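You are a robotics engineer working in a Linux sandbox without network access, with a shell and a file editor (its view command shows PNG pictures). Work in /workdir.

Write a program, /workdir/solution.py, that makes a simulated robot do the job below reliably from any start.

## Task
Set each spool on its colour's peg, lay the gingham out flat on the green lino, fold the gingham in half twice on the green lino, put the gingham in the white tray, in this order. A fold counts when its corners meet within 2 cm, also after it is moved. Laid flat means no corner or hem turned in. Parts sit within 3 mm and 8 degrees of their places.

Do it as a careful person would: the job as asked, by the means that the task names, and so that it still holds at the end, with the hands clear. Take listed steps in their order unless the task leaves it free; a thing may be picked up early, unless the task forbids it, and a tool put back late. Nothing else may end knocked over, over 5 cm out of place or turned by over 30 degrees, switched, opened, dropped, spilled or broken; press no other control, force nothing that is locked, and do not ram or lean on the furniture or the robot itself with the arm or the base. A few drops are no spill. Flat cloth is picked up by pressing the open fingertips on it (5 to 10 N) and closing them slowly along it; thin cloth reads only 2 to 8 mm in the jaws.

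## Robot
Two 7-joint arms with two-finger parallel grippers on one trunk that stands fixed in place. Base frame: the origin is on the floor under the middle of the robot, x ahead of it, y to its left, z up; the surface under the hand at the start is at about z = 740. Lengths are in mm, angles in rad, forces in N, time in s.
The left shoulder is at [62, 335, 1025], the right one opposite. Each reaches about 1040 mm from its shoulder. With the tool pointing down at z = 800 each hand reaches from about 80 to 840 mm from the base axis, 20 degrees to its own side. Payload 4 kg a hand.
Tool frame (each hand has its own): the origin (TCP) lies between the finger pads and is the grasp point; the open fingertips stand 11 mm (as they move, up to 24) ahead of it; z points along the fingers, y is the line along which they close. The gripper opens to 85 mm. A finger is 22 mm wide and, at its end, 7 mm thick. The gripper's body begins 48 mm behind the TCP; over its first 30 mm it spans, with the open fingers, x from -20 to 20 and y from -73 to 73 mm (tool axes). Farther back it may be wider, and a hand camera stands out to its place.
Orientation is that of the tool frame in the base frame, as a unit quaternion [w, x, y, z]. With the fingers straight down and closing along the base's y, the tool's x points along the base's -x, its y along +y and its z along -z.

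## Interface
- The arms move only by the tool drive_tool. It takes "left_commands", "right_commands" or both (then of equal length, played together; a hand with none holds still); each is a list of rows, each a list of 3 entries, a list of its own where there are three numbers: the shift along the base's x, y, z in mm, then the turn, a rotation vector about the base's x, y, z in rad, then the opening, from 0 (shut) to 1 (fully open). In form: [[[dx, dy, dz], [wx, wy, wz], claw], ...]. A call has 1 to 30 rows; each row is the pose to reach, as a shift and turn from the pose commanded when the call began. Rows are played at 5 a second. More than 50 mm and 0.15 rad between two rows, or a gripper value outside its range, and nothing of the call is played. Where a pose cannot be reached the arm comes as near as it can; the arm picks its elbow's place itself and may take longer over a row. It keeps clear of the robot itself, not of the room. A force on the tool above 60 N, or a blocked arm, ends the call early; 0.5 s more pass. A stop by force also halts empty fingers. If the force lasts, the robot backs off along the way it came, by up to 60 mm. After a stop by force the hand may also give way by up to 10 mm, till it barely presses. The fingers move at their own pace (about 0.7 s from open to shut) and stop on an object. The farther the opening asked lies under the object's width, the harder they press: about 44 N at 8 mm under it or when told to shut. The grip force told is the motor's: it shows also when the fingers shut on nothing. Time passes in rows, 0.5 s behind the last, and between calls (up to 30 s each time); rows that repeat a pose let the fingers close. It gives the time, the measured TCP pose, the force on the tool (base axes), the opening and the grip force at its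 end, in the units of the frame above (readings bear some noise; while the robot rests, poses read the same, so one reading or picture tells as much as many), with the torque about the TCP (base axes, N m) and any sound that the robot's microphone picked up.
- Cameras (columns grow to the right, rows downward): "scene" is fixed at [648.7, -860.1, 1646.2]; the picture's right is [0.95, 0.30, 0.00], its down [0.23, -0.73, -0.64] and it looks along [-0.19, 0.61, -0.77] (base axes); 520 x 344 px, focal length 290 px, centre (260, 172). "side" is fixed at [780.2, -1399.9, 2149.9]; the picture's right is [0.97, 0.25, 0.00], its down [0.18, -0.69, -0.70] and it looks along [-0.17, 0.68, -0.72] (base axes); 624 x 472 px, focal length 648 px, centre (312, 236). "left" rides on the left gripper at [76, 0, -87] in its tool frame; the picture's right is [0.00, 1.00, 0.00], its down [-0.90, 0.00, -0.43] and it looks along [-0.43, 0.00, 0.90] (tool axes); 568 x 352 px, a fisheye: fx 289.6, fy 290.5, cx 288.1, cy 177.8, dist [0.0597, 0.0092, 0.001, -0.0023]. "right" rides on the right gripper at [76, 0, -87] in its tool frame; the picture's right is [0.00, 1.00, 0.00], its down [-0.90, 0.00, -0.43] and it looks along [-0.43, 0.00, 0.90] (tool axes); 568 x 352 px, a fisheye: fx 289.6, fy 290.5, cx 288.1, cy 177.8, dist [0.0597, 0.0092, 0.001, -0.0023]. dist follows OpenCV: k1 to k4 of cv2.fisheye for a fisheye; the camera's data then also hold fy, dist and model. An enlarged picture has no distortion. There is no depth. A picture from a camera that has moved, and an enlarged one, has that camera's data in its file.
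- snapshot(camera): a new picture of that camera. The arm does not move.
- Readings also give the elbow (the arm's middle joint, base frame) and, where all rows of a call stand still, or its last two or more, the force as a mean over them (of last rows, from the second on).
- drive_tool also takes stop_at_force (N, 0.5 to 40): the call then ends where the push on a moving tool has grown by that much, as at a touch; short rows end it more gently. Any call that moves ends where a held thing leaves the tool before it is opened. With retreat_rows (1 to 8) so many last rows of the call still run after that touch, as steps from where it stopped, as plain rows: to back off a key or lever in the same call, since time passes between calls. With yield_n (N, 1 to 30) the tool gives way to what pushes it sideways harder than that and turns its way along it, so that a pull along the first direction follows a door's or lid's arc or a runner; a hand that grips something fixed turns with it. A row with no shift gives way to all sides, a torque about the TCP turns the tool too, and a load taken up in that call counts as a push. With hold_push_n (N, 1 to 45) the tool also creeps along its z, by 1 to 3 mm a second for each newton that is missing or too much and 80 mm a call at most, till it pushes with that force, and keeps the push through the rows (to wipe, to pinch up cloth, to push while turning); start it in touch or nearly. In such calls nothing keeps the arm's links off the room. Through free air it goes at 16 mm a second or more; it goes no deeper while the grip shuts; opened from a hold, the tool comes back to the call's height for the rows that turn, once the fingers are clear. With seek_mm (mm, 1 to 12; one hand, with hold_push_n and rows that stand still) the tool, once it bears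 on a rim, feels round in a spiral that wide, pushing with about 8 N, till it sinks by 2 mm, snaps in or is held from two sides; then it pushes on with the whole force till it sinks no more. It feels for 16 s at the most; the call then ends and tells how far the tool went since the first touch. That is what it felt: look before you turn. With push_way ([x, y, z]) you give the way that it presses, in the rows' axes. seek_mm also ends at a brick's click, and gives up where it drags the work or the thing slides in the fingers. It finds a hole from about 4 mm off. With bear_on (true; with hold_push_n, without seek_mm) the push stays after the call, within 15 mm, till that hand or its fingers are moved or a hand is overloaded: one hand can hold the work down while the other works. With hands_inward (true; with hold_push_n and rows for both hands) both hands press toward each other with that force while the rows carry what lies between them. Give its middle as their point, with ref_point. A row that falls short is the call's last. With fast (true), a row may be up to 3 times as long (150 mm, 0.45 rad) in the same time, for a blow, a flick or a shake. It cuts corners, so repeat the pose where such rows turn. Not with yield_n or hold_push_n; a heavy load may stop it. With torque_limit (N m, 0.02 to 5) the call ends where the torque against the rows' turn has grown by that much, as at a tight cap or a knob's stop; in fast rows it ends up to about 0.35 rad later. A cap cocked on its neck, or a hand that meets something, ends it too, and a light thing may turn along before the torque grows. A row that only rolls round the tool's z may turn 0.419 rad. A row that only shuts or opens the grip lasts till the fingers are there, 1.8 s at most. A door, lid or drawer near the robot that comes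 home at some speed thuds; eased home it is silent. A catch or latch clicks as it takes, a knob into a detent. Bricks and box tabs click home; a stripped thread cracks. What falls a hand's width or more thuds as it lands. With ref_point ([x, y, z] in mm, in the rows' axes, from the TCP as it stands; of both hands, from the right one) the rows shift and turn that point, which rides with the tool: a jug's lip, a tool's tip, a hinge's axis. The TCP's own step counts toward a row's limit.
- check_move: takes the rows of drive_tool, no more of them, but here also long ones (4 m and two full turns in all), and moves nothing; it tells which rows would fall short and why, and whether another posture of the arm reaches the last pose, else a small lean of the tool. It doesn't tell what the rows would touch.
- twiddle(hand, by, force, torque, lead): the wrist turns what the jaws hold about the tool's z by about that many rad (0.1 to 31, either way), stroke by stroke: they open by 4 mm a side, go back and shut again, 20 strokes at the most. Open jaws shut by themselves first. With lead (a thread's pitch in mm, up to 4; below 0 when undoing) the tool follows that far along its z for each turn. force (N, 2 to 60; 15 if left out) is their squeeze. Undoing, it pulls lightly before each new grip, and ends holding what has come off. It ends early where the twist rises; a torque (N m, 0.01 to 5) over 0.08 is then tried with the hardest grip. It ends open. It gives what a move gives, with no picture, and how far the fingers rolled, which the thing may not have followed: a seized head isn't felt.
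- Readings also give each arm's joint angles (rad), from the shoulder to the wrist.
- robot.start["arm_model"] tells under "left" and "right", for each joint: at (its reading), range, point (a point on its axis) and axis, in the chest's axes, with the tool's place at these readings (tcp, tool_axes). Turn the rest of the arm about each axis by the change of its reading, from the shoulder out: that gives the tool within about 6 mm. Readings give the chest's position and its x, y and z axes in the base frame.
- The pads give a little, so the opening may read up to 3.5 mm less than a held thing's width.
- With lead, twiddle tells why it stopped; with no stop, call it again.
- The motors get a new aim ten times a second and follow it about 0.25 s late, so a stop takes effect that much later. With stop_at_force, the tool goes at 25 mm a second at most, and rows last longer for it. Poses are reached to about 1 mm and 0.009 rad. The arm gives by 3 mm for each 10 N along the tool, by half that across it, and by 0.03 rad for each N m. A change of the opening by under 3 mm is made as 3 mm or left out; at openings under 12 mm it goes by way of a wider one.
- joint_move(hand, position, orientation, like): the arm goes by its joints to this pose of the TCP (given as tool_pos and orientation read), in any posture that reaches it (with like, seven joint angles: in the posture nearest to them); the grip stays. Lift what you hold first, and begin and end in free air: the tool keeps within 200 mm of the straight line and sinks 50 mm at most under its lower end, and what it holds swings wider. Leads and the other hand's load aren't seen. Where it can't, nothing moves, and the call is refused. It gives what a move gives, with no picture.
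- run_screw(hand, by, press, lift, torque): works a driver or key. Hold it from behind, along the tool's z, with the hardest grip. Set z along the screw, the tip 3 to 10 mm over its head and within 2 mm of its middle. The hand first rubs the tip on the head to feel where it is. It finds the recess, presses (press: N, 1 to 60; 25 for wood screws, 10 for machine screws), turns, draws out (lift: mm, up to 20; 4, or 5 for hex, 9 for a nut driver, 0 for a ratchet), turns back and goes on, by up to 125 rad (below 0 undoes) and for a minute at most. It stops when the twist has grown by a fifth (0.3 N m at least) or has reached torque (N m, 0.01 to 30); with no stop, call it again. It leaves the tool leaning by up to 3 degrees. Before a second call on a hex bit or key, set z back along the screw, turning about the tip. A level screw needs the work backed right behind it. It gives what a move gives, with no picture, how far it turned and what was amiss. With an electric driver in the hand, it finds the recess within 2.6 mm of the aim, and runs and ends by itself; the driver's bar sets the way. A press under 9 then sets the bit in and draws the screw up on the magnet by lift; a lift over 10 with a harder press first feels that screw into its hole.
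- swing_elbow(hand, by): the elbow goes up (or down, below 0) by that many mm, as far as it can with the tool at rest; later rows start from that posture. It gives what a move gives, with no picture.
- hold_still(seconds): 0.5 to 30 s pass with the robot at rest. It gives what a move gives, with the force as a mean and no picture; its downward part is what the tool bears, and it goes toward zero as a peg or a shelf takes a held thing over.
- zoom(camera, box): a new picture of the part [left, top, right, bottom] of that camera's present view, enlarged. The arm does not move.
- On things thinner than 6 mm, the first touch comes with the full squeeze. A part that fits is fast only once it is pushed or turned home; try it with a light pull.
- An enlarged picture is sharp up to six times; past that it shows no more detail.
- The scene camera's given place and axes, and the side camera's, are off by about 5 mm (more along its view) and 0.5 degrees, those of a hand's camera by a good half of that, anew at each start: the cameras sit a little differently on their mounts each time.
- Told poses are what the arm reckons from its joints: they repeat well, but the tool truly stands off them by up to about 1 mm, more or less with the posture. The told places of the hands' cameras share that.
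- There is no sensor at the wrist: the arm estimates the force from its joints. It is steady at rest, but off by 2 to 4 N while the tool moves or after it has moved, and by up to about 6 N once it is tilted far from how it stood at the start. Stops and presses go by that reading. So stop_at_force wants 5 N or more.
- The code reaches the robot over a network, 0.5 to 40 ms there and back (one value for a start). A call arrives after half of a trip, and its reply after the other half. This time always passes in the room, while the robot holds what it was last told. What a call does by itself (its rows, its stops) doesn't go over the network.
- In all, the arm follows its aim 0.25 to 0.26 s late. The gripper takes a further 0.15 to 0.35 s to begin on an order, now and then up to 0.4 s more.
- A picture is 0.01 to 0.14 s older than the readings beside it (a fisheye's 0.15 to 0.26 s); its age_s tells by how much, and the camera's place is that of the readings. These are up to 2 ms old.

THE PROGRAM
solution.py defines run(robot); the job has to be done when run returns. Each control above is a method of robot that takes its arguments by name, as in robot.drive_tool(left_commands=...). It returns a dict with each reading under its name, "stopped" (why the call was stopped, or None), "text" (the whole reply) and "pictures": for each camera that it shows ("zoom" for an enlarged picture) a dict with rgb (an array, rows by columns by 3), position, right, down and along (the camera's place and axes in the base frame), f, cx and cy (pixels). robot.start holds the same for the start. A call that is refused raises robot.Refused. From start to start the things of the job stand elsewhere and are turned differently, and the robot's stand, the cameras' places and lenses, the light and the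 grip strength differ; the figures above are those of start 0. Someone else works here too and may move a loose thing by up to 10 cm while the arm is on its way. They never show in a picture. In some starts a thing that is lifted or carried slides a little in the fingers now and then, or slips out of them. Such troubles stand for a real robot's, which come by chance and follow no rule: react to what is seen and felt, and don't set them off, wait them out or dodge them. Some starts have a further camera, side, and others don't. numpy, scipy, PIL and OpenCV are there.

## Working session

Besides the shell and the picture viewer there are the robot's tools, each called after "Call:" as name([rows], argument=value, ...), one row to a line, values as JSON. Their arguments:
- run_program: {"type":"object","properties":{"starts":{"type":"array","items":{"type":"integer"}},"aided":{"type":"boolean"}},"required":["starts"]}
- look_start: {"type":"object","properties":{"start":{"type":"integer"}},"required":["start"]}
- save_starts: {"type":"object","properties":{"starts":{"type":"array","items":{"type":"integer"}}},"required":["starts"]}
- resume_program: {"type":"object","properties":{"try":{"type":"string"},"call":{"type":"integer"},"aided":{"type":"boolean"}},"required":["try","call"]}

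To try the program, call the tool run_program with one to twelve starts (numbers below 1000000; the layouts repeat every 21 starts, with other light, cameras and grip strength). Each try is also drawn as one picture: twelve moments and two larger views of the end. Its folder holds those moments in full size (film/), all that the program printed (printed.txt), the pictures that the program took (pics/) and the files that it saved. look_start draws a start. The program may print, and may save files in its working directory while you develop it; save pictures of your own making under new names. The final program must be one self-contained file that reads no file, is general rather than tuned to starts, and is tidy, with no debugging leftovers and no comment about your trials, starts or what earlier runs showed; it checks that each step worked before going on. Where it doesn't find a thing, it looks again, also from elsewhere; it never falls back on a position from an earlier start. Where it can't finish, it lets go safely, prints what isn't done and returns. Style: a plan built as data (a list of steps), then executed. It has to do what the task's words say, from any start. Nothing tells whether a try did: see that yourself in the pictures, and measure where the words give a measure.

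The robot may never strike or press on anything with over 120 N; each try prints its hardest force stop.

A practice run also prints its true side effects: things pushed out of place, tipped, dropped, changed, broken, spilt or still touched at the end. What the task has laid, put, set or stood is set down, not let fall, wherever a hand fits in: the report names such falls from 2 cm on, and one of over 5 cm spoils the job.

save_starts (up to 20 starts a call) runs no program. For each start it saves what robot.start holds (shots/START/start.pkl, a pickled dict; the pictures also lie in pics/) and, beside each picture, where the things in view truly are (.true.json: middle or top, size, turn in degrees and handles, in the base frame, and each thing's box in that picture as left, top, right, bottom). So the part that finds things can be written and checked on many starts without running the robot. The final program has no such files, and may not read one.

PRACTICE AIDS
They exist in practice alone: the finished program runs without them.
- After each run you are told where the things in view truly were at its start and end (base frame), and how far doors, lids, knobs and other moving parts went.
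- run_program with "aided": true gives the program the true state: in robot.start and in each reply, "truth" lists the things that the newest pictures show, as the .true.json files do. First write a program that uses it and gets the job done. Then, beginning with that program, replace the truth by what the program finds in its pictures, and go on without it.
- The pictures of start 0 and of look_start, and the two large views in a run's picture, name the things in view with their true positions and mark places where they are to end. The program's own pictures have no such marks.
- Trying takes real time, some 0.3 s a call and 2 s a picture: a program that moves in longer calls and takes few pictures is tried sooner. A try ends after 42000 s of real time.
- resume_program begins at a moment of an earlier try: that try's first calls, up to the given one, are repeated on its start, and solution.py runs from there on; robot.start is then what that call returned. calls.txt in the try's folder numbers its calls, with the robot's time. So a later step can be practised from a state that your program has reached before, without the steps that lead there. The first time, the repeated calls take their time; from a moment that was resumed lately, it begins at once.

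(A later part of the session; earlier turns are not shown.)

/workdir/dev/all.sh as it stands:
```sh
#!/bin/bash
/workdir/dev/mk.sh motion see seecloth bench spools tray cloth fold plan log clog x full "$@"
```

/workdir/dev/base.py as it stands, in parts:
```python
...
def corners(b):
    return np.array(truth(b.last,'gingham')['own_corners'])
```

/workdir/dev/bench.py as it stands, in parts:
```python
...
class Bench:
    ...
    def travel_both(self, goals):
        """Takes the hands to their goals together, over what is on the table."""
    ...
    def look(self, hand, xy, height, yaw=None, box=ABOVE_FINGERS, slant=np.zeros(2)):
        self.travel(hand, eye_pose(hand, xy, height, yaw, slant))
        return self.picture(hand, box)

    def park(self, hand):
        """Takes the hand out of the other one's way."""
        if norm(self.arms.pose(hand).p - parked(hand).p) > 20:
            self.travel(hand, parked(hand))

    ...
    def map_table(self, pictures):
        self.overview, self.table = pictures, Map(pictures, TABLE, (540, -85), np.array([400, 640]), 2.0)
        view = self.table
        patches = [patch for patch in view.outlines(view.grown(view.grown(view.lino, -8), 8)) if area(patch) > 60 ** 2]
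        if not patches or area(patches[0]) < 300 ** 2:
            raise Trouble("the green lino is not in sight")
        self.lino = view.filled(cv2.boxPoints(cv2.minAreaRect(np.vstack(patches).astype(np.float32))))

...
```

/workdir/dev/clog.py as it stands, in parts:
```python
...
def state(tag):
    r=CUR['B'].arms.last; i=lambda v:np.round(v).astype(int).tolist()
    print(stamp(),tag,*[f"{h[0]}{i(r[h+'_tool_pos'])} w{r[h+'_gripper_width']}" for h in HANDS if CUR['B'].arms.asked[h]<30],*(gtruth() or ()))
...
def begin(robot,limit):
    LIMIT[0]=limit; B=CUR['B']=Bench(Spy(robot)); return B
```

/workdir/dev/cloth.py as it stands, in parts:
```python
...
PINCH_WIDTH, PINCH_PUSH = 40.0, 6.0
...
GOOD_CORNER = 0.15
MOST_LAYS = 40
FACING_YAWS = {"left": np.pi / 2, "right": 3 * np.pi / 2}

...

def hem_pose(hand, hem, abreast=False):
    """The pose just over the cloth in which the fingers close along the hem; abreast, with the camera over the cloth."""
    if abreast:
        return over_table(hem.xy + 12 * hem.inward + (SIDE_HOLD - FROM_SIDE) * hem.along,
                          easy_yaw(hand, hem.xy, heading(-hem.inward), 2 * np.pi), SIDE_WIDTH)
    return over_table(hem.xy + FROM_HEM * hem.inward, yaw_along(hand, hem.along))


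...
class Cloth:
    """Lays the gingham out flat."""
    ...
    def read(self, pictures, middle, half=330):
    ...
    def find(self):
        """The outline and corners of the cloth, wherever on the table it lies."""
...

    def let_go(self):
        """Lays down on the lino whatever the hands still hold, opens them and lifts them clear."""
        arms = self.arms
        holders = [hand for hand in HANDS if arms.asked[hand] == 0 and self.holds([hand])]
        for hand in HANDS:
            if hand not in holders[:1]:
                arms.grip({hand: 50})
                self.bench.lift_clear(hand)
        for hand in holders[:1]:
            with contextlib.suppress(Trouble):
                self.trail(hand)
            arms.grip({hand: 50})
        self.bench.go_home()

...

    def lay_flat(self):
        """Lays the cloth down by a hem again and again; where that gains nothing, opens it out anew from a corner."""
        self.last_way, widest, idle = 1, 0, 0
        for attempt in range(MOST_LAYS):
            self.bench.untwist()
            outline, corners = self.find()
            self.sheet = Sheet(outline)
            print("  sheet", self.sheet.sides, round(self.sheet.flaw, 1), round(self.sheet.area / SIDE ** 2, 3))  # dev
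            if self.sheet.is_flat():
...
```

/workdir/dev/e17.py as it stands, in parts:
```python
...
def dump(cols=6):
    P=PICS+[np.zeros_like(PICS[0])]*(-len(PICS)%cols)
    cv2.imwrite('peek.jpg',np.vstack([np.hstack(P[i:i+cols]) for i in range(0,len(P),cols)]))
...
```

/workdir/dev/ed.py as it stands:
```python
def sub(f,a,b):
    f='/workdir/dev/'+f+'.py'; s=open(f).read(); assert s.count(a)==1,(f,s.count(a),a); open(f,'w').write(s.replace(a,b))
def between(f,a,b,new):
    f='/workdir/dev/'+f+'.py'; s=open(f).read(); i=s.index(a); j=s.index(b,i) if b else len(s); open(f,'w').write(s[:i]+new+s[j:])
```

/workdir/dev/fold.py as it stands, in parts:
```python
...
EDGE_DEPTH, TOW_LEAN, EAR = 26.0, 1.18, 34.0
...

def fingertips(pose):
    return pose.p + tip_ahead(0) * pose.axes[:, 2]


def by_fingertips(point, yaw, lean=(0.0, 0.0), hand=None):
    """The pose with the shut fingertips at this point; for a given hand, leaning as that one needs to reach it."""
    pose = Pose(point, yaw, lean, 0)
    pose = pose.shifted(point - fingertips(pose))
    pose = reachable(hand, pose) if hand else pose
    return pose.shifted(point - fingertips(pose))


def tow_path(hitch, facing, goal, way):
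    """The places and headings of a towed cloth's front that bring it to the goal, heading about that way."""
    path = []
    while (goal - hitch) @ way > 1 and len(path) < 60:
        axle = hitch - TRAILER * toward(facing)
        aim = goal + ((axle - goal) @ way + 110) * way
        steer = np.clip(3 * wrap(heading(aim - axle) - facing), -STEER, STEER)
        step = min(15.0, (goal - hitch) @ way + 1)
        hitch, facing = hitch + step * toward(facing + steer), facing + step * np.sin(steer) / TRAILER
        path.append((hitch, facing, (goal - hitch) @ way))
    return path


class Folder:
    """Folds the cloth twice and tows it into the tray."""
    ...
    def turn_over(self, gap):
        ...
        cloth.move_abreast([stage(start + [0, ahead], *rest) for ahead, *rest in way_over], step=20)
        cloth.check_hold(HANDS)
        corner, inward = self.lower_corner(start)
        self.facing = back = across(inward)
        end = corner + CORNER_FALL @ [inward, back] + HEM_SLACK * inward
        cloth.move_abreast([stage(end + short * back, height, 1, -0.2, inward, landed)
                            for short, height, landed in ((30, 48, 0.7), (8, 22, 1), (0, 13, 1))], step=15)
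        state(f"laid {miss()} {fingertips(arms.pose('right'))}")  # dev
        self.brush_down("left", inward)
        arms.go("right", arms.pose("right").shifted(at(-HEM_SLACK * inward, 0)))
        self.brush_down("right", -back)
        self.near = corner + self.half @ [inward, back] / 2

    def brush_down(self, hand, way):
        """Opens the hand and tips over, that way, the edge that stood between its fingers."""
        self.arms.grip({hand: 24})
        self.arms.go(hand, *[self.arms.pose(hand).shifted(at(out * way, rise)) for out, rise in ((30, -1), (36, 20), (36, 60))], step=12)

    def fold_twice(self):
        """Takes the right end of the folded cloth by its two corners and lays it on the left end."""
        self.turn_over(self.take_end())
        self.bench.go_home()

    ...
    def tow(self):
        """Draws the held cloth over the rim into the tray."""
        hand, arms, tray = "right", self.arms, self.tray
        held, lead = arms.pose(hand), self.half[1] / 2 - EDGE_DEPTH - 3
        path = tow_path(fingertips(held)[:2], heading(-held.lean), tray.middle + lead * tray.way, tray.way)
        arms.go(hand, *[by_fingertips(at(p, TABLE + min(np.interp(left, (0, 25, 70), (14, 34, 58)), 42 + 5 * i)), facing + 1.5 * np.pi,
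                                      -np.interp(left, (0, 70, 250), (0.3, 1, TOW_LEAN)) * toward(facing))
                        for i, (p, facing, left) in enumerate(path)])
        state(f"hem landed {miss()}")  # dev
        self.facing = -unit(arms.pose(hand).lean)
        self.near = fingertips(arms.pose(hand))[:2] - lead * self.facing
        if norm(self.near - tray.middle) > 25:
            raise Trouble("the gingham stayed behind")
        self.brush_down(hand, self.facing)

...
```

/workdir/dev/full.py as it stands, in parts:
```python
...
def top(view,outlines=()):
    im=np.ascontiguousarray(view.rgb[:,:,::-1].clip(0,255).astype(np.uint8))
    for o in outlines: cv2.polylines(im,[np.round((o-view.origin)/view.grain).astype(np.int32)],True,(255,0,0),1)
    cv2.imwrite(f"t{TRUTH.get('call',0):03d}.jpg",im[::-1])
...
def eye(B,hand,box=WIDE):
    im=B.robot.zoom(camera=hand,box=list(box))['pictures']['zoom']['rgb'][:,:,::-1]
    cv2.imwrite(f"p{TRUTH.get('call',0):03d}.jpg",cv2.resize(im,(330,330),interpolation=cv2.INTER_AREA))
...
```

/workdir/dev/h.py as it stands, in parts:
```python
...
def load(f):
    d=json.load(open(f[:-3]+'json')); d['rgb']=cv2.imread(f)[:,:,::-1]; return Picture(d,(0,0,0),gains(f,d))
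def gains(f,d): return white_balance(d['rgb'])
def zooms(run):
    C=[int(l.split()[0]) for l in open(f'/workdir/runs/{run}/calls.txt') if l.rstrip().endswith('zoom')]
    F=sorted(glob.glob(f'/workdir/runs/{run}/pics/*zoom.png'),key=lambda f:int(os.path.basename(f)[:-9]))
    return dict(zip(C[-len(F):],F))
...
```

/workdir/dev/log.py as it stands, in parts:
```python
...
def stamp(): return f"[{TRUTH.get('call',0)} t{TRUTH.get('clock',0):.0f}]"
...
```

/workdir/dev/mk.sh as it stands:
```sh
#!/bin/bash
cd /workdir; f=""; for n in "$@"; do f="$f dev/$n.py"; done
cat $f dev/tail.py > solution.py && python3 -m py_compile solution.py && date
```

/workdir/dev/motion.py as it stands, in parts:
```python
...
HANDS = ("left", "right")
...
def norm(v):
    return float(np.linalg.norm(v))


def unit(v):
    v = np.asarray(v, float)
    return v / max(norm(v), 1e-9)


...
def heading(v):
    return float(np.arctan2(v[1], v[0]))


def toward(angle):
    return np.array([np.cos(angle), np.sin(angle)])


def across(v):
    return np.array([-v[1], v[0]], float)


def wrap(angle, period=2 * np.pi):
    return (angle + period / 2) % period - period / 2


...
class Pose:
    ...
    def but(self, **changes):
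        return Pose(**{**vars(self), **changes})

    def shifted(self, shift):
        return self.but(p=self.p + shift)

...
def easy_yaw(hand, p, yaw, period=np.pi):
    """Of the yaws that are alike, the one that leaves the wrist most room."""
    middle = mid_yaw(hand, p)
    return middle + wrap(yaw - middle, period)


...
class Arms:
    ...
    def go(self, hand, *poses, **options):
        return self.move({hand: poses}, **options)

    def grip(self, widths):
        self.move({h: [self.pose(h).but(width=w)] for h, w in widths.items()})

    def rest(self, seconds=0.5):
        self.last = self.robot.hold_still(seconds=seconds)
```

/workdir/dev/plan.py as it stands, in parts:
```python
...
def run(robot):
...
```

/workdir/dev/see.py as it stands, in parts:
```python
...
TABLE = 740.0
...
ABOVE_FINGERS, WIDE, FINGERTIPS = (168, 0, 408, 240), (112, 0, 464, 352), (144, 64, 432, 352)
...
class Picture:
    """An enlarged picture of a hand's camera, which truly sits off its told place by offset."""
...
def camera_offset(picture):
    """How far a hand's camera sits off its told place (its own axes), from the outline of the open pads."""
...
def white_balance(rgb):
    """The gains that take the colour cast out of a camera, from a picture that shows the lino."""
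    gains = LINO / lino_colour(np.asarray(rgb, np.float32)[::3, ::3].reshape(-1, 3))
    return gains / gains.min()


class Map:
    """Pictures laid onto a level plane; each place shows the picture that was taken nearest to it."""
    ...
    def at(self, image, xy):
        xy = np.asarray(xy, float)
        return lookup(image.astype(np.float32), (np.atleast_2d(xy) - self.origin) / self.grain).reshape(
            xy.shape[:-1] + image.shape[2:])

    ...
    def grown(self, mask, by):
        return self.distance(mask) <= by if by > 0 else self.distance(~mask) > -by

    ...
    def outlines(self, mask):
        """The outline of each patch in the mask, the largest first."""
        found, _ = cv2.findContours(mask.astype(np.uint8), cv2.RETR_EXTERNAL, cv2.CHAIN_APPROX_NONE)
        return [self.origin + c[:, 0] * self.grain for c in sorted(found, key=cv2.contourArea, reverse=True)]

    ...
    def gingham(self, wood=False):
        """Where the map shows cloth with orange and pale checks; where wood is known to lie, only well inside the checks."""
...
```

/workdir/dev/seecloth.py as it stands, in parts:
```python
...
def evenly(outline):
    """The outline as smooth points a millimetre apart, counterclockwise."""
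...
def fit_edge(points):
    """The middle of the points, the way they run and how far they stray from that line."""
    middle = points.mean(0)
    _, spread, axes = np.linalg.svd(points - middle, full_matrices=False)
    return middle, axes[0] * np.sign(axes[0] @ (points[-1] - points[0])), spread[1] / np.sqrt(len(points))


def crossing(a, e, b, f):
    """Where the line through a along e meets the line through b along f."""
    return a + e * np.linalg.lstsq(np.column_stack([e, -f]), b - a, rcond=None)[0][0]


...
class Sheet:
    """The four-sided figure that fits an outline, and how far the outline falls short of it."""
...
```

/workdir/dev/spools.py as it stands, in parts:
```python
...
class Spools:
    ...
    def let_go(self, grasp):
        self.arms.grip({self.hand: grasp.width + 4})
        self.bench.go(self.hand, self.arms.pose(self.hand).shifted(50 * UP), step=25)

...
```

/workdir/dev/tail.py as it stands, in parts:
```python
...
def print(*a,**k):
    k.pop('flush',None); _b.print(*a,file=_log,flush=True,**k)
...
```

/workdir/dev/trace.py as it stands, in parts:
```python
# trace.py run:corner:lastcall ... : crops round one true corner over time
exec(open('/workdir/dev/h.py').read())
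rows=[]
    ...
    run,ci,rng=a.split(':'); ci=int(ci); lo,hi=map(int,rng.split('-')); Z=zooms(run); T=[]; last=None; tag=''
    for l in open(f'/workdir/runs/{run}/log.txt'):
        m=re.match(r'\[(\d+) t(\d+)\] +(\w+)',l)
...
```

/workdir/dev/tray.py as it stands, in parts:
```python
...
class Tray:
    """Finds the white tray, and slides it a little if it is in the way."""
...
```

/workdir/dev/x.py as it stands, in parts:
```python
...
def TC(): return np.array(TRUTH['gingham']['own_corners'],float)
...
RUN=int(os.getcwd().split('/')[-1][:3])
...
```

```bash
cd /workdir && cat dev/t13.py; sed -n 1,189p dev/motion.py
```

```text
import re,glob,cv2,numpy as np,sys
T=[]
for d in sorted(glob.glob(f'/workdir/runs/{sys.argv[1]}')):
    L=open(d+'/log.txt').read().split('\n')
    for i,l in enumerate(L):
        if l.startswith('  sheet') and float(l.split()[-1])>0.94:
            c=int(L[i-1][1:].split()[0]); sm=[x for x in L[:i] if '[[' in x and ('smoothed' in x or 'released' in x)][-1]
            z=[p[2]-740 for p in eval(sm[sm.index('[['):sm.index(']]')+2])]; ok='== fold' in L[i+1]
            print(d[-3:],c,re.sub(' +',' ',l),z,'FLAT' if ok else '')
            if not ok or len(sys.argv)>2: T.append(cv2.putText(cv2.resize(cv2.imread(f'{d}/v{c:03d}.jpg')[100:-100,100:-100],(320,320),interpolation=cv2.INTER_AREA),f'{d[-3:]}:{c}',(2,14),0,0.5,(0,0,255),2))
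T+=[T[0]*0]*(-len(T)%5); cv2.imwrite('/workdir/view/m.png',np.vstack([np.hstack(T[i:i+5]) for i in range(0,len(T),5)]))
import collections
import contextlib
import itertools

import cv2
import numpy as np
from scipy.spatial.transform import Rotation

HANDS = ("left", "right")
SHOULDER = {"left": np.array([62.0, 335.0, 1025.0]), "right": np.array([62.0, -335.0, 1025.0])}
UPPER_ARM, FOREARM, HAND_LENGTH = 421.0, 314.0, 310.0
FULL_OPENING = 85.0
DOWN = np.diag([-1.0, 1.0, -1.0])
CAMERA_AT = np.array([76.0, 0.0, -87.0])
UP = np.array([0.0, 0.0, 1.0])


def norm(v):
    return float(np.linalg.norm(v))


def unit(v):
    v = np.asarray(v, float)
    return v / max(norm(v), 1e-9)


def at(xy, z):
    return np.array([xy[0], xy[1], z], float)


def is_near(xy, places, within):
    return any(norm(xy - place) < within for place in places)


def heading(v):
    return float(np.arctan2(v[1], v[0]))


def toward(angle):
    return np.array([np.cos(angle), np.sin(angle)])


def across(v):
    return np.array([-v[1], v[0]], float)


def wrap(angle, period=2 * np.pi):
    return (angle + period / 2) % period - period / 2


def rotation(vector):
    return Rotation.from_rotvec(vector).as_matrix()


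def other(hand):
    return HANDS[hand == "left"]


def side_of(hand):
    return np.sign(SHOULDER[hand][1])


def tip_ahead(width):
    """How far the fingertips stand ahead of the TCP at this opening."""
    return float(np.sqrt(57.15 ** 2 - (width / 2 - 4.9) ** 2) - 32.8)


class Pose:
    """A hand's place, its yaw (not wrapped), the way and angle its tips lean, and its opening."""

    def __init__(self, p, yaw, lean=(0.0, 0.0), width=FULL_OPENING):
        self.p, self.yaw = np.array(p, float), float(yaw)
        self.lean, self.width = np.array(lean, float), float(width)

    @property
    def axes(self):
        return rotation([self.lean[1], -self.lean[0], 0]) @ rotation([0, 0, self.yaw]) @ DOWN

    def but(self, **changes):
        return Pose(**{**vars(self), **changes})

    def shifted(self, shift):
        return self.but(p=self.p + shift)

    def blend(self, goal, t):
        return Pose(**{k: v + t * (vars(goal)[k] - v) for k, v in vars(self).items()})


def split_axes(axes):
    """The yaw and lean of a tool frame."""
    z = axes[:, 2]
    lean = unit(z[:2]) * np.arccos(np.clip(-z[2], -1, 1))
    upright = rotation([lean[1], -lean[0], 0]).T @ axes
    return heading(-upright[:, 0]), lean


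def mid_yaw(hand, p):
    """The yaw at which the wrist's last joint stands in the middle of its range."""
    return heading(np.asarray(p)[:2] - SHOULDER[hand][:2]) + np.pi


def easy_yaw(hand, p, yaw, period=np.pi):
    """Of the yaws that are alike, the one that leaves the wrist most room."""
    middle = mid_yaw(hand, p)
    return middle + wrap(yaw - middle, period)


def in_reach(hand, pose, margin=30.0):
    z = pose.axes[:, 2]
    arm = pose.p - HAND_LENGTH * z - SHOULDER[hand]
    d = norm(arm)
    if not 265 < d < UPPER_ARM + FOREARM - margin:
        return False
    along = (d * d + UPPER_ARM ** 2 - FOREARM ** 2) / (2 * d)
    elbow = along * arm / d + np.sqrt(UPPER_ARM ** 2 - along ** 2) * unit(UP - arm * arm[2] / d ** 2)
    return unit(arm - elbow) @ z > np.cos(1.9)


def reachable(hand, pose):
    """The pose, with the tips leaning away from the shoulder as far as the arm needs."""
    outward = unit(pose.p[:2] - SHOULDER[hand][:2])
    for angle in np.arange(0, 1.3, 0.03):
        trial = pose.but(lean=pose.lean + angle * outward)
        if in_reach(hand, trial):
            return trial
    return pose


class Arms:
    """Moves the hands through absolute poses."""

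    def __init__(self, robot):
        self.robot, self.last = robot, robot.start
        self.asked = {h: 0.0 if self.last[h + "_finger_force"] > 5 else self.opening(h) for h in HANDS}

    def opening(self, hand):
        return min(float(self.last[hand + "_gripper_width"]), FULL_OPENING)

    def force(self, hand):
        return np.array(self.last[hand + "_force"], float)

    def pose(self, hand):
        w, x, y, z = self.last[hand + "_orientation"]
        yaw, lean = split_axes(Rotation.from_quat([x, y, z, w]).as_matrix())
        p = self.last[hand + "_tool_pos"]
        roll = self.last[hand + "_joint angles"][6] * (1 if hand == "left" else -1)
        guess = mid_yaw(hand, p) - roll
        return Pose(p, guess + wrap(yaw - guess), lean, self.asked[hand])

    def move(self, paths, step=45.0, turn=0.14, **options):
        """Takes each hand through its list of poses; the lists are equally long and played together."""
        now = {h: self.pose(h) for h in paths}
        rows = {h: [] for h in paths}
        for goals in zip(*paths.values()):
            legs = [(now[h], goal) for h, goal in zip(paths, goals)]
            count = max(self.rows_needed(a, b, step, turn) for a, b in legs)
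            for h, (a, b) in zip(paths, legs):
                rows[h] += [a.blend(b, (i + 1) / count) for i in range(count)]
                now[h] = b
        for first in range(0, len(next(iter(rows.values()))), 30):
            part = {h: rows[h][first:first + 30] for h in paths}
            self.last = self.robot.drive_tool(**{h + "_commands": self.encode(h, part[h]) for h in paths}, **options)
            self.asked.update({h: part[h][-1].width for h in paths})
            if self.last["stopped"]:
                return False
            if "hold_push_n" not in options and any(norm(self.pose(h).p - part[h][-1].p) > 8 for h in paths):
                return False
        return True

    @staticmethod
    def rows_needed(a, b, step, turn):
        tilt, roll = norm(b.lean - a.lean), abs(b.yaw - a.yaw)
        upright = max(norm(a.lean), norm(b.lean)) < 0.5
        angle = np.hypot(tilt, roll) * 1.05 if upright else tilt + roll
        return int(max(1, np.ceil(norm(b.p - a.p) / step), np.ceil(angle / turn)))

    def encode(self, hand, poses):
        base = self.pose(hand)
        return [[(q.p - base.p).tolist(), Rotation.from_matrix(q.axes @ base.axes.T).as_rotvec().tolist(),
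                 float(np.clip(q.width / FULL_OPENING, 0, 1))] for q in poses]

    def go(self, hand, *poses, **options):
        return self.move({hand: poses}, **options)

    def grip(self, widths):
        self.move({h: [self.pose(h).but(width=w)] for h, w in widths.items()})

    def rest(self, seconds=0.5):
        self.last = self.robot.hold_still(seconds=seconds)
```

```bash
cd /workdir && cat > dev/t14.py <<'EOF'
import glob,re,ast,numpy as np
out=[]
for f in sorted(glob.glob('/workdir/runs/*/log.txt')):
    L=open(f).read().split('\n'); run=f.split('/')[-2]; t0=None; seq=[]
    for i,l in enumerate(L):
        m=re.match(r'\[(\d+) t(\d+)\] smoothed .*?(\[\[.*\]\]) ([\d.]+)',l)
        if m and float(m[4])>=0.97:
            T=np.array(ast.literal_eval(m[3])); s=[x for x in L[i:i+5] if x.startswith('  sheet')]
            fl=float(s[0].split(']')[1].split()[0]) if s else -1
            if (T[:,2].max()>749 or 8<fl<30) and int(m[2])<330: seq.append(f"{m[1]}@t{m[2]} z{(T[:,2]-740).tolist()} f{fl:.0f} o{m[4]}")
    if seq and int(run[:3])>=86: print(run,' | '.join(seq[:3]))
EOF
python3 dev/t14.py | tail -32
```

```text
(no output)
```

```bash
cd /workdir && grep -h smoothed runs/237_start160/log.txt | head -2; ls runs | wc -l; ls runs | cut -c1-3 | uniq -c | awk '$1>3{printf "%s(%s) ",$2,$1}'; df -h /workdir | tail -1
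```

```text
[254 t428] smoothed [[638, -233, 741], [428, -345, 744], [342, -16, 741], [686, 61, 745]] 0.78
[276 t473] smoothed [[686, -288, 758], [341, -291, 741], [339, 70, 741], [691, 72, 747]] 0.96
346
016(6) 018(8) 019(5) 034(4) 080(12) 086(12) 089(12) 105(12) 138(6) 227(12) 237(12) 238(12) 239(8) /dev/vda        252G  5.0G   77G   7% /
```

```bash
cd /workdir && sed -i 's/float(m\[4\])>=0.97/float(m[4])>=0.92/; s/int(m\[2\])<330/int(m[2])<480/' dev/t14.py && python3 dev/t14.py | tail -32
```

```text
087_start8 83@t391 z[1, 3, 1, 3] f10 o0.96
089_start131 234@t417 z[1, 1, 1, 1] f28 o0.92 | 256@t464 z[1, 1, 1, 1] f8 o0.96
089_start133 254@t439 z[3, 39, 3, 1] f17 o0.94 | 276@t478 z[3, 1, 3, 1] f10 o0.95
105_start141 232@t402 z[1, 1, 3, 6] f8 o0.93
227_start153 238@t395 z[4, 30, 5, 1] f10 o0.98 | 260@t430 z[4, 12, 5, 1] f5 o0.99
237_start160 276@t473 z[18, 1, 1, 7] f8 o0.96
```

```bash
cd /workdir && sed -n 1,150p dev/see.py; grep -h "place \|tray \[" runs/227_start153/log.txt | cut -c1-120 | head -3; ls runs/227_start153/pics | head -14 | tr '\n' ' '
```

```text
# ---------------------------------------------------------------- pictures

TABLE = 740.0
LINO = np.array([121.0, 145.0, 120.0])
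CAMERA_AXES = np.array([[0, 1, 0], [-0.9025, 0, -0.4306], [-0.4306, 0, 0.9025]])
ABOVE_FINGERS, WIDE, FINGERTIPS = (168, 0, 408, 240), (112, 0, 464, 352), (144, 64, 432, 352)


def lookup(image, pixels):
    """The image's values at these (column, row) places."""
    pixels = np.asarray(pixels, np.float32)
    grid = pixels.reshape(-1, pixels.shape[-2], 2)
    values = cv2.remap(image, grid, None, cv2.INTER_LINEAR, borderMode=cv2.BORDER_REPLICATE)
    return values.reshape(pixels.shape[:-1] + image.shape[2:])


def blur(image, sigma):
    return cv2.GaussianBlur(image.astype(np.float32), (0, 0), sigma)


def circle(count):
    angles = np.arange(count) * 2 * np.pi / count
    return np.stack([np.cos(angles), np.sin(angles)], -1)


def lattice(*ranges):
    return np.stack(np.meshgrid(*ranges, indexing="ij"), -1).reshape(-1, len(ranges))


class Picture:
    """An enlarged picture of a hand's camera, which truly sits off its told place by offset."""

    def __init__(self, shot, offset, gains, shut=False):
        self.rgb = np.minimum(shot["rgb"] * gains, 255).astype(np.float32)
        self.axes = np.array([shot["right"], shot["down"], shot["along"]])
        self.eye = np.array(shot["position"]) + np.array(offset) @ self.axes
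        self.f, self.centre, self.shut = shot["f"], np.array([shot["cx"], shot["cy"]]), shut

    def sample(self, points):
        """The colours at these points, and whether each shows in the picture clear of the fingers."""
        seen_from = (points - self.eye) @ self.axes.T
        slopes = seen_from[..., :2] / np.maximum(seen_from[..., 2:], 1)
        pixels = slopes * self.f + self.centre
        inside = np.all((pixels > 1) & (pixels < len(self.rgb) - 2), -1)
        aside, down = abs(slopes[..., 0]), slopes[..., 1]
        clear = (down < 0.11) | ((aside > 0.06 + 0.6 * down if self.shut else aside < 0.27) & (down < 0.55))
        return lookup(self.rgb, pixels), inside & clear

    def onto(self, points, z):
        """Where the lines of sight through these points cross the height z."""
        rays = points - self.eye
        return (self.eye + rays * (z - self.eye[2]) / rays[..., 2:])[..., :2]


def camera_offset(picture):
    """How far a hand's camera sits off its told place (its own axes), from the outline of the open pads."""
    half, tip, face = 11.3, 9.7, 42.6
    edge = [((x, face, tip), (0, 0, 1)) for x in np.linspace(-7, 7, 8)]
    edge += [((-half, face, z), (-1, 0, 0)) for z in np.linspace(tip - 24, tip - 4, 8)]
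    edge += [((half, face + y, tip), (0.3, 0, 0.3)) for y in np.linspace(0.5, 2.5, 6)]
    points, outward = np.concatenate([edge, np.array(edge) * [1, -1, 1]]).transpose(1, 0, 2)
    light = np.log(blur(picture.rgb[..., 1], 1.5) + 10)

    def light_at(places, offsets):
        seen = ((places - CAMERA_AT) @ CAMERA_AXES.T)[None] - offsets[:, None]
        return lookup(light, seen[..., :2] / seen[..., 2:] * picture.f + picture.centre)

    best = np.zeros(3)
    for span, count, step in ((9, 29, 2.5), (1.5, 13, 1.2), (0.5, 11, 1.0)):
        offsets = best + lattice(*[np.linspace(-span, span, count)] * 3)
        contrast = light_at(points + step * outward, offsets) - light_at(points - step * outward, offsets)
        best = offsets[np.clip(contrast, -0.2, 0.6).mean(1).argmax()]
    return best


def lino_colour(*samples):
    """The lino's colour in the first of these sets of colours that shows enough of it."""
    for rgb in samples:
        red, green, blue = rgb.T
        greenish = (green > 0.54 * (red + blue)) & (abs(red / (green + 1) - 0.85) < 0.23) & (abs(blue / (green + 1) - 0.8) < 0.17)
        if (greenish & (green > 40)).sum() > 0.03 * len(rgb):
            return np.median(rgb[greenish & (green > 40)], 0)
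    return LINO


def white_balance(rgb):
    """The gains that take the colour cast out of a camera, from a picture that shows the lino."""
    gains = LINO / lino_colour(np.asarray(rgb, np.float32)[::3, ::3].reshape(-1, 3))
    return gains / gains.min()


class Map:
    """Pictures laid onto a level plane; each place shows the picture that was taken nearest to it."""

    def __init__(self, pictures, z, middle, half, grain=1.0):
        self.z, self.grain, self.origin = z, grain, np.array(middle[:2], float) - half
        xs, ys = (self.origin[i] + np.arange(0, 2 * np.broadcast_to(half, 2)[i], grain) for i in (0, 1))
        self.xy = np.stack(np.meshgrid(xs, ys), -1)
        points = np.dstack([self.xy, np.full(self.xy.shape[:2], z)])
        self.rgb, best = np.zeros(points.shape, np.float32), np.full(points.shape[:2], np.inf)
        ground = np.ones_like(self.rgb)
        for picture in pictures:
            rgb, seen = picture.sample(points)
            far = np.linalg.norm(points - picture.eye, axis=-1)
            better = seen & (far < best)
            self.rgb[better], best[better] = rgb[better], far[better]
            ground[better] = lino_colour(rgb[seen][::7], picture.rgb[::5, ::5].reshape(-1, 3))
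        self.seen = np.isfinite(best)
        self.rgb = blur(self.rgb, 0.7) + 1
        self.hue, self.saturation, self.light = cv2.split(cv2.cvtColor(self.rgb, cv2.COLOR_RGB2HSV))
        self.ground = blur(ground, 0.7) + 1
        tint = np.log(self.rgb / self.ground)
        self.shade = np.exp(tint[..., 1])
        glare = (self.rgb[..., 0] > 248) | ((self.rgb[..., 0] > 215) & (self.shade > 1.26))
        self.warmth = np.maximum(tint[..., 0] - tint[..., 1], np.where(glare, 0.2, -np.inf)).astype(np.float32)
        self.lino = self.seen & self.hued(65, 195, 0.05) & (self.warmth < 0.11) & (self.shade > 0.3)

    def hued(self, low, high, saturation):
        return ((self.hue - low) % 360 < (high - low) % 360) & (self.saturation > saturation)

    def colour(self, name):
        """Where the map shows this colour of thread or disc."""
        return self.seen & {
            "red": self.hued(335, 14, 0.35),
            "green": self.hued(95, 165, 0.3) & (self.warmth < -0.17),
            "blue": self.hued(200, 250, 0.35),
            "yellow": self.hued(39, 72, 0.4),
            "black": (self.saturation < 0.25) & (self.shade < 0.72) & (self.warmth > 0.08),
        }[name]

    def at(self, image, xy):
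        xy = np.asarray(xy, float)
        return lookup(image.astype(np.float32), (np.atleast_2d(xy) - self.origin) / self.grain).reshape(
            xy.shape[:-1] + image.shape[2:])

    def distance(self, mask):
        """How far each place is from the mask."""
        return np.minimum(cv2.distanceTransform((~mask).astype(np.uint8), cv2.DIST_L2, 5), 1e4) * self.grain

    def grown(self, mask, by):
        return self.distance(mask) <= by if by > 0 else self.distance(~mask) > -by

    def box(self, middle, way, half_length, half_width):
        offset = self.xy - middle
        return (abs(offset @ way) <= half_length) & (abs(offset @ across(way)) <= half_width)

    def spot(self, middle, radius):
        return np.linalg.norm(self.xy - middle, axis=-1) <= radius
[156 t229] place [510. -43.] (np.float64(-265.0), np.float64(177.0)) 256.0 780.0
[160 t237] tray [ 442.2 -405.2] -84.22283866718473 {'name': 'white tray', 'centre': [441.0, -406.0, 755.0], 'size': [260
[175 t256] place [510. -43.] (np.float64(-265.0), np.float64(177.0)) 256.0 780.0
000_left.json 000_left.png 000_right.json 000_right.png 000_scene.json 000_scene.png 000_side.json 000_side.png 008_zoom.json 008_zoom.png 010_zoom.json 010_zoom.png 014_zoom.json 014_zoom.png 
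```

```bash
cd /workdir && sed -n 150,185p dev/see.py; cat dev/tray.py; ls runs/227_start153/pics/*zoom.png | head -8 | xargs -n1 basename | tr '\n' ' '; sed -n '236,240p' runs/227_start153/calls.txt
```

```text
        return np.linalg.norm(self.xy - middle, axis=-1) <= radius

    def outlines(self, mask):
        """The outline of each patch in the mask, the largest first."""
        found, _ = cv2.findContours(mask.astype(np.uint8), cv2.RETR_EXTERNAL, cv2.CHAIN_APPROX_NONE)
        return [self.origin + c[:, 0] * self.grain for c in sorted(found, key=cv2.contourArea, reverse=True)]

    def filled(self, outline):
        mask = np.zeros(self.seen.shape, np.uint8)
        cv2.fillPoly(mask, [np.round((outline - self.origin) / self.grain).astype(np.int32)], 1)
        return mask > 0

    def gingham(self, wood=False):
        """Where the map shows cloth with orange and pale checks; where wood is known to lie, only well inside the checks."""
        warm = self.seen & (self.warmth > 0.11) & (self.shade > 0.35)
        orange = warm & self.hued(8, 36, 0.2) & (self.saturation > blur(self.saturation, 9 / self.grain) + 0.12)
        pale = warm & (self.shade > 0.9) & (self.saturation < blur(self.saturation, 9 / self.grain) - 0.08)
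        checked = np.minimum(blur(orange, 12 / self.grain), blur(pale, 12 / self.grain)) > 0.07
        core = self.grown(self.grown(checked & warm, -14), 14)
        cloth = warm & self.grown(core, 14) & (self.grown(core, -10) | np.logical_not(wood))
        return np.any([self.filled(outline) for outline in self.outlines(cloth)] + [np.zeros_like(cloth)], 0)


def area(outline):
    return cv2.contourArea(outline.astype(np.float32))


def hull(outline):
    return cv2.convexHull(outline.astype(np.float32))[:, 0].astype(float)


def centroid(outline):
    moments = cv2.moments(outline.astype(np.float32))
    return np.array([moments["m10"], moments["m01"]]) / max(moments["m00"], 1e-6)




# ---------------------------------------------------------------- the tray

TRAY_HALF, TRAY_INSIDE, TRAY_RIM, TRAY_PLAY = 130.0, 126.0, TABLE + 30, 42.0


def whiteness(view):
    return view.seen & (view.saturation < 0.25) & (view.rgb[..., 2] > 1.15 * view.ground[..., 2])


def fit_tray(view, near):
    """The middle of the white square that lies about there and the way its sides run, most nearly along -y; or None."""
    white, side = blur(whiteness(view), 1.5), np.linspace(-100, 100, 9)
    best = np.array([near[0], near[1], -np.pi / 2])
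    for span, swing, gap in ((104, np.pi / 4, 11), (10, 0.1, 3), (2, 0.02, 1.5)):
        trials = best + lattice(*[np.linspace(-limit, limit, 27) for limit in (span, span, swing)])
        cos, sin = np.cos(trials[:, 2:]), np.sin(trials[:, 2:])

        def share(half):
            u, v = np.vstack([lattice(side, [-half, half]), lattice([-half, half], side)]).T
            return view.at(white, trials[:, None, :2] + np.stack([cos * u - sin * v, sin * u + cos * v], -1)).mean(1)

        contrast = share(TRAY_HALF - gap) - share(TRAY_HALF + gap)
        if gap > 10 and contrast.max() < 0.45:
            return None
        best = trials[contrast.argmax()]
    return best[:2], toward(wrap(best[2] + np.pi / 2, np.pi / 2) - np.pi / 2)


class Tray:
    """Finds the white tray, and slides it a little if it is in the way."""

    def __init__(self, bench):
        self.bench, self.arms = bench, bench.arms
        self.middle, self.way, self.picture, self.slid = None, None, None, False

    def find(self):
        """Looks at the tray from straight above."""
        bench = self.bench
        table = bench.table
        depth = table.distance(~whiteness(table)) * bench.lino
        brightest = table.xy[np.unravel_index(depth.argmax(), depth.shape)]
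        bench.park("left")
        for place in [self.middle] * (self.middle is not None) + [brightest] + list(lattice((420, 620), (-450, -250, -50))):
            for _ in range(3):
                self.picture = bench.look("right", place, 430, box=WIDE)
                found = fit_tray(Map([self.picture], TRAY_RIM, place, 290), place)
                if not found:
                    break
                if norm(found[0] - place) < 45:
                    self.middle, self.way = found
                    return
                place = found[0]
        raise Trouble("the tray is not in sight")

    def slide(self, by):
        """Pushes the tray that far along its sides, with both open fingers on its wall."""
        hand, wall = "right", self.middle - (TRAY_HALF + 11) * self.way
        pose = Pose(at(wall, TABLE + 12 + tip_ahead(FULL_OPENING)), easy_yaw(hand, wall, heading(self.way)))
        self.bench.travel(hand, pose.shifted(at(-16 * self.way, 0)))
        self.slid = True
        self.arms.go(hand, pose.shifted(at(by * self.way, 0)), stop_at_force=20)
        self.bench.go(hand, *[self.arms.pose(hand).shifted(at(-10 * self.way, rise)) for rise in (0, 60)])

    def beyond(self, places):
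        """How far each of these places lies beyond the inside of the tray."""
        return abs((places - self.middle) @ np.array([self.way, across(self.way)]).T).max(1) - TRAY_INSIDE

    def holds(self, places):
        return self.beyond(places).max() < 6
008_zoom.png 010_zoom.png 014_zoom.png 016_zoom.png 021_zoom.png 026_zoom.png 031_zoom.png 035_zoom.png 236 392.7 s drive_tool
237 394.0 s drive_tool
238 395.0 s drive_tool
239 398.1 s drive_tool
240 399.1 s hold_still
```

```bash
cd /workdir
cat > dev/prep.py <<'EOF'
exec(open('/workdir/dev/h.py').read()); import pickle
run=sys.argv[1]; F=list(zooms(run).values())[:6]; S=[]
for f in F:
    d=json.load(open(f[:-3]+'json')); d['rgb']=cv2.imread(f)[:,:,::-1].copy(); S.append(d)
L=open(f'/workdir/runs/{run}/log.txt').read().replace('np.float64','')
num=lambda s:[float(v) for v in re.findall(r'-?\d+\.?\d*',s)]
pl=num(re.findall(r'\] place (.*)',L)[0]); tr=num(re.findall(r'\] tray (.*?)[{N]',L)[0])
pickle.dump((S,pl,tr),open(f'/workdir/dev/st{run.split("start")[1]}.pkl','wb')); print(pl,tr)
EOF
python3 dev/prep.py 227_start153; python3 dev/prep.py 237_start160
cat >> dev/full.py <<'EOF'
def restore(robot):
    S,pl,tr=pickle.load(open('/workdir/dev/st%s.pkl'%os.getcwd().split('start')[-1],'rb')); B=begin(robot,5000); B.arms.rest()
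    B.gains={h:white_balance(s['rgb']) for h,s in zip(HANDS,S)}
    B.offsets={h:camera_offset(Picture(s,(0,0,0),B.gains[h])) for h,s in zip(HANDS,S[4:])}
    B.map_table([Picture(s,B.offsets[h],B.gains[h]) for h,s in zip(HANDS*2,S)])
    T=Tray(B); C=Cloth(B,None,T); F=Folder(C,T); v=B.table
    C.place,C.strip,C.near_end,C.far_end=np.array(pl[:2]),pl[2:4],pl[4],pl[5]; T.middle,T.way=np.array(tr[:2]),toward(np.radians(tr[2]))
    C.wood=~v.grown(B.lino,-4)|(v.xy[...,1]>pl[3]); C.levels={}; C.choose_place=lambda:None
    return B,C,F,B.arms
EOF
cat >> dev/seecloth.py <<'EOF'


class Ear:
    """A corner seen from close by: how much of it is cut off, where the crease lies and the way into the cloth there."""

    def __init__(self, outline, corner, ways):
        points, lines = evenly(outline), []
        for way in ways:
            near = (abs((points - corner) @ way - 100) < 45) & (abs((points - corner) @ across(way)) < 12)
            middle, run = fit_edge(points[near])[:2] if near.sum() > 50 else (corner, way)
            lines.append((middle, unit(run * (run @ way))))
        self.tip, self.diagonal = crossing(*lines[0], *lines[1]), unit(sum(ways))
        self.cut = -cv2.pointPolygonTest(points.astype(np.float32), tuple(self.tip), True)
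        inside = (points - self.tip) @ np.linalg.inv([way for _, way in lines])
        crease = points[(inside.min(1) > 2.5) & (inside.max(1) < 12 + 2.5 * self.cut)]
        middle, run = fit_edge(crease)[:2] if len(crease) > 8 else (self.tip + self.cut * self.diagonal, across(self.diagonal))
        self.inward = unit(across(run) * (across(run) @ self.diagonal))
        self.xy = self.tip + self.inward * ((middle - self.tip) @ self.inward)
EOF
cat > dev/e91.py <<'EOF'
def corner_ways(sheet,i): return [unit(sheet.corners[(i+s)%4]-sheet.corners[i]) for s in (1,-1)]
def look_corner(B,C,i,slant,h=260):
    sheet=C.sheet; c=sheet.corners[i]; ways=corner_ways(sheet,i); d=unit(sum(ways)); hand=HANDS[int(c[1]<sheet.middle[1])]
    aim=c+50*d
    p=B.look(hand,aim,h,FACING_YAWS[hand],WIDE,slant*d)
    v=Map([p],TABLE+2,c+75*d,110); o=v.outlines(v.gingham(B.table.at(C.wood,v.xy)>0.5))[0]; e=Ear(o,c,ways)
    T=TC(); t=T[np.argmin(np.linalg.norm(T[:,:2]-c,axis=1))]
    print(stamp(),'corner',i,hand,'slant',slant,'real',np.round((c-p.eye[:2])@np.array([d,across(d)]).T/(p.eye[2]-TABLE),2).tolist(),'cut',round(e.cut,1),'turn',round(np.degrees(wrap(heading(e.inward)-heading(d)))),'true',np.round((t[:2]-e.tip)@np.array(ways).T),t[2]-740)
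    top(v,[o,np.array([e.tip,e.xy,e.xy+10*across(e.inward),e.xy])]); return hand,e
def run(robot):
    B,C,F,A=restore(robot)
    o,_=C.find(); C.sheet=Sheet(o); print(C.sheet.sides,C.sheet.flaw); state('now')
    for i in np.argsort(C.sheet.corners[:,1]):
        B.park(HANDS[int(C.sheet.corners[i][1]>=C.sheet.middle[1])])
        for s in (0.55,-0.45): look_corner(B,C,i,s)
EOF
dev/all.sh e91
```

```text
[510.0, -43.0, -265.0, 177.0, 256.0, 780.0] [442.2, -405.2, -84.22283866718473]
[510.0, -109.0, -343.0, 121.0, 204.0, 754.0] [412.9, -477.0, -85.3925459481999]
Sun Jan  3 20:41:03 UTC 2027
```

Call:
resume_program(try="227_start153", call=238, aided=true)

```text
start 153: the program ran to its end; ended at 438 s after 32 calls; force stops 0; side effects: none; picture: runs/240_start153/film.png
truly, at the start (base frame, mm): red linen spool middle [443.0, 207.0, 769.0], turned -90.0 degrees; green linen spool middle [596.0, 129.0, 754.0], turned 179.0 degrees; blue linen spool middle [323.0, 207.0, 769.0], turned -90.0 degrees; yellow linen spool middle [374.0, 236.0, 769.0], turned 98.0 degrees; black linen spool middle [503.0, 207.0, 769.0], turned -90.0 degrees; gingham middle [729.0, 203.0, 760.0], its own corners [[753.0, 173.0, 741.0], [737.0, 76.0, 755.0], [762.0, 111.0, 757.0], [608.0, 318.0, 742.0]], 27% lying open; green lino top [540.0, -85.0, 740.0], turned -90.0 degrees; fabric tray top [441.0, -406.0, 744.0], turned -84.0 degrees; thread stand middle [443.0, 295.0, 772.0], turned -90.0 degrees; thread board middle [443.0, 255.0, 744.0], turned -90.0 degrees; white tray middle [441.0, -406.0, 755.0], turned -84.0 degrees
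truly, at the end (base frame, mm): red linen spool middle [326.0, 296.0, 787.0], turned -68.0 degrees; green linen spool middle [386.0, 296.0, 787.0], turned -23.0 degrees; blue linen spool middle [446.0, 297.0, 787.0], turned -90.0 degrees; yellow linen spool middle [506.0, 297.0, 787.0], turned -172.0 degrees; black linen spool middle [566.0, 297.0, 787.0], turned -61.0 degrees; gingham middle [497.0, -72.0, 741.0], its own corners [[343.0, -280.0, 744.0], [679.0, -219.0, 770.0], [651.0, 131.0, 745.0], [299.0, 93.0, 741.0]], 98% lying open; green lino top [540.0, -85.0, 740.0], turned -90.0 degrees; fabric tray top [441.0, -406.0, 744.0], turned -84.0 degrees; thread board middle [443.0, 255.0, 744.0], turned -90.0 degrees; thread stand middle [446.0, 296.0, 772.0], turned -90.0 degrees; white tray middle [441.0, -406.0, 755.0], turned -84.0 degrees; binding leaflet middle [932.0, 150.0, 873.0], turned -90.0 degrees; wing nut middle [577.0, -620.0, 751.0], turned -10.0 degrees; black collar middle [545.0, -665.0, 746.0], turned -90.0 degrees; wing nut middle [642.0, -620.0, 751.0], turned 7.0 degrees; black collar middle [610.0, -665.0, 746.0], turned -90.0 degrees
```

```bash
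cd /workdir; cut -c1-200 runs/240_start153/log.txt; cat > dev/tm.py <<'EOF'
import sys,glob,cv2,os,numpy as np
size,cols=int(sys.argv[1]),int(sys.argv[2]); F=[f for a in sys.argv[3:] for f in sorted(glob.glob('/workdir/runs/'+a),key=lambda f:(os.path.dirname(f),int(os.path.basename(f)[1:-4])))]
T=[cv2.putText(cv2.resize(cv2.imread(f),(size,size),interpolation=cv2.INTER_AREA),f.split('start')[-1][:-4],(2,14),0,0.5,(0,0,255),2) for f in F]
T+=[T[0]*0]*(-len(T)%cols); cv2.imwrite('/workdir/view/m.png',np.vstack([np.hstack(T[i:i+cols]) for i in range(0,len(T),cols)]))
EOF
python3 dev/tm.py 300 4 '240*/t0*.jpg'
```

```text
[6 t401] see [([657, 133], 0.77, 7), ([302, 96], 0.74, 5), ([695, -222], 0.3, 17), ([343, -280], 0.13, 0)] 0.98
[356.2 369.4 357.9 383.6] 10.77476756335519
[6 t401] now [[343, -280, 744], [679, -219, 770], [651, 131, 745], [299, 93, 741]] 0.98
[10 t409] corner 0 right slant 0.55 real [0.36, -0.0] cut -6.7 turn 0 true [-1.  2.] 4.0
[13 t413] corner 0 right slant -0.45 real [-0.64, -0.01] cut 2.3 turn 52 true [-1.  3.] 4.0
[16 t416] corner 1 right slant 0.55 real [-0.02, -0.21] cut 17.8 turn -28 true [ 6. 17.] 30.0
[19 t419] corner 1 right slant -0.45 real [-0.64, 0.0] cut 7.8 turn -50 true [18. 17.] 30.0
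[23 t428] corner 3 left slant 0.55 real [0.05, -0.19] cut 5.0 turn 0 true [ 8. -1.] 1.0
[26 t432] corner 3 left slant -0.45 real [-0.65, -0.0] cut 4.6 turn 0 true [ 5. -2.] 1.0
[29 t435] corner 2 left slant 0.55 real [0.26, 0.1] cut 2.3 turn 0 true [5. 1.] 5.0
[32 t438] corner 2 left slant -0.45 real [-0.64, -0.0] cut 5.1 turn -1 true [9. 4.] 5.0
```

View /workdir/view/m.png

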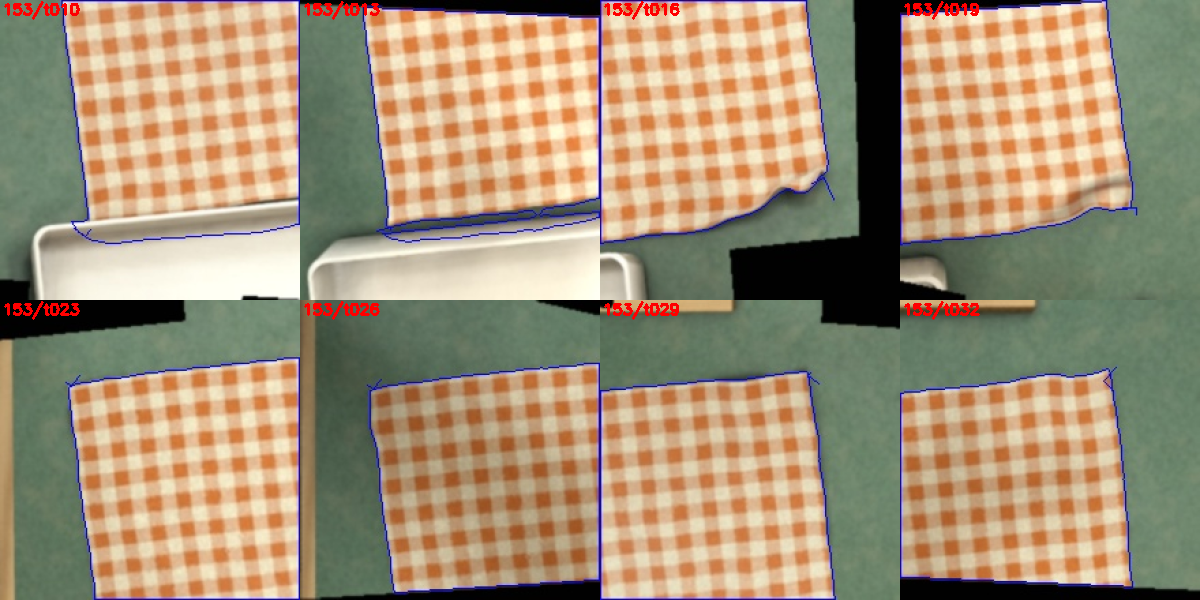

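```bash
cd /workdir && cat > /tmp/p.py <<'EOF'
exec(open('dev/ed.py').read())
sub('cloth','''    def lay_flat(self):''','''    def bend_back(self, hand, ear):
        """Shuts on a standing ear, turns its corner over onto the cloth, which bends the crease the other way, and returns it."""
        yaw, turn = easy_yaw(hand, ear.xy, heading(ear.inward) + np.pi / 2), 2 * wrap(heading(ear.diagonal) - heading(ear.inward))
        arc = [by_fingertips(at(ear.xy + t * EAR_CARRY * ear.diagonal, TABLE + height), yaw + t * turn, hand=hand)
               for t, height in ((0, 3), (0.14, 28), (0.34, 50), (0.63, 45), (0.86, 18), (1, 5))]
        self.bench.travel_both({hand: arc[0].but(width=PINCH_WIDTH)})
        eye(self.bench, hand, FINGERTIPS)  # dev
        self.arms.grip({hand: 0})
        state("ear held"); eye(self.bench, hand, FINGERTIPS)  # dev
        self.bench.go(hand, *arc[1:], step=15)
        state("ear over"); eye(self.bench, hand, FINGERTIPS)  # dev
        self.bench.go(hand, *arc[-2:0:-1], arc[0].shifted(at(-3 * ear.diagonal, 3)), step=15)
        state("ear back"); eye(self.bench, hand, FINGERTIPS)  # dev
        self.brush_down(hand, -ear.inward)
        state("ear left")  # dev

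    def lay_flat(self):''')
sub('cloth','MOST_LAYS = 40','MOST_LAYS = 40\nEAR_CUT, EAR_CARRY = 8.0, 175.0')
f=open('dev/fold.py').read()
a=f.index('def fingertips'); b=f.index('def tow_path'); helpers=f[a:b]; f=f[:a]+f[b:]
a=f.index('    def brush_down'); b=f.index('    def fold_twice'); brush=f[a:b]; f=(f[:a]+f[b:]).replace('self.brush_down("','cloth.brush_down("').replace('self.brush_down(hand','self.cloth.brush_down(hand')
open('dev/fold.py','w').write(f)
sub('cloth','def hem_pose(',helpers+'def hem_pose(')
sub('cloth','    def let_go(self):',brush+'    def let_go(self):')
EOF
python3 /tmp/p.py
sed -i "s/C.wood=~v.grown(B.lino,-4)|(v.xy\[...,1\]>pl\[3\])/C.wood=~v.grown(B.lino,-4)|(v.xy[...,1]>pl[3])|v.box(T.middle,T.way,134,134)/" dev/full.py
cat > dev/e91.py <<'EOF'
def corner_ways(sheet,i): return [unit(sheet.corners[(i+s)%4]-sheet.corners[i]) for s in (1,-1)]
def look_corner(B,C,i,slant,h=300):
    sheet=C.sheet; c=sheet.corners[i]; ways=corner_ways(sheet,i); d=unit(sum(ways)); hand=HANDS[int(c[1]<sheet.middle[1])]
    aim=c+50*d
    p=B.look(hand,aim,h,None,WIDE,slant*d)
    v=Map([p],TABLE+2,c+75*d,110); o=v.outlines(v.gingham(B.table.at(C.wood,v.xy)>0.5))[0]; e=Ear(o,c,ways)
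    T=TC(); t=T[np.argmin(np.linalg.norm(T[:,:2]-c,axis=1))]
    print(stamp(),'corner',i,hand,'slant',slant,'real',np.round((c-p.eye[:2])@np.array([d,across(d)]).T/(p.eye[2]-TABLE),2).tolist(),'cut',round(e.cut,1),'turn',round(np.degrees(wrap(heading(e.inward)-heading(d)))),'true',np.round((t[:2]-e.tip)@np.array(ways).T),t[2]-740)
    top(v,[o,np.array([e.tip,e.xy,e.xy+10*across(e.inward),e.xy])]); return hand,e
def run(robot):
    B,C,F,A=restore(robot)
    o,_=C.find(); C.sheet=Sheet(o); print(C.sheet.sides,C.sheet.flaw); state('now')
    i=1
    B.park(HANDS[int(C.sheet.corners[i][1]>=C.sheet.middle[1])])
    for k in range(3):
        hand,e=look_corner(B,C,i,0.5)
        if e.cut<7 or k==2: break
        C.bend_back(hand,e)
    look_corner(B,C,i,-0.4)
EOF
dev/all.sh e91
```

```text
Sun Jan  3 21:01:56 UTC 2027
```

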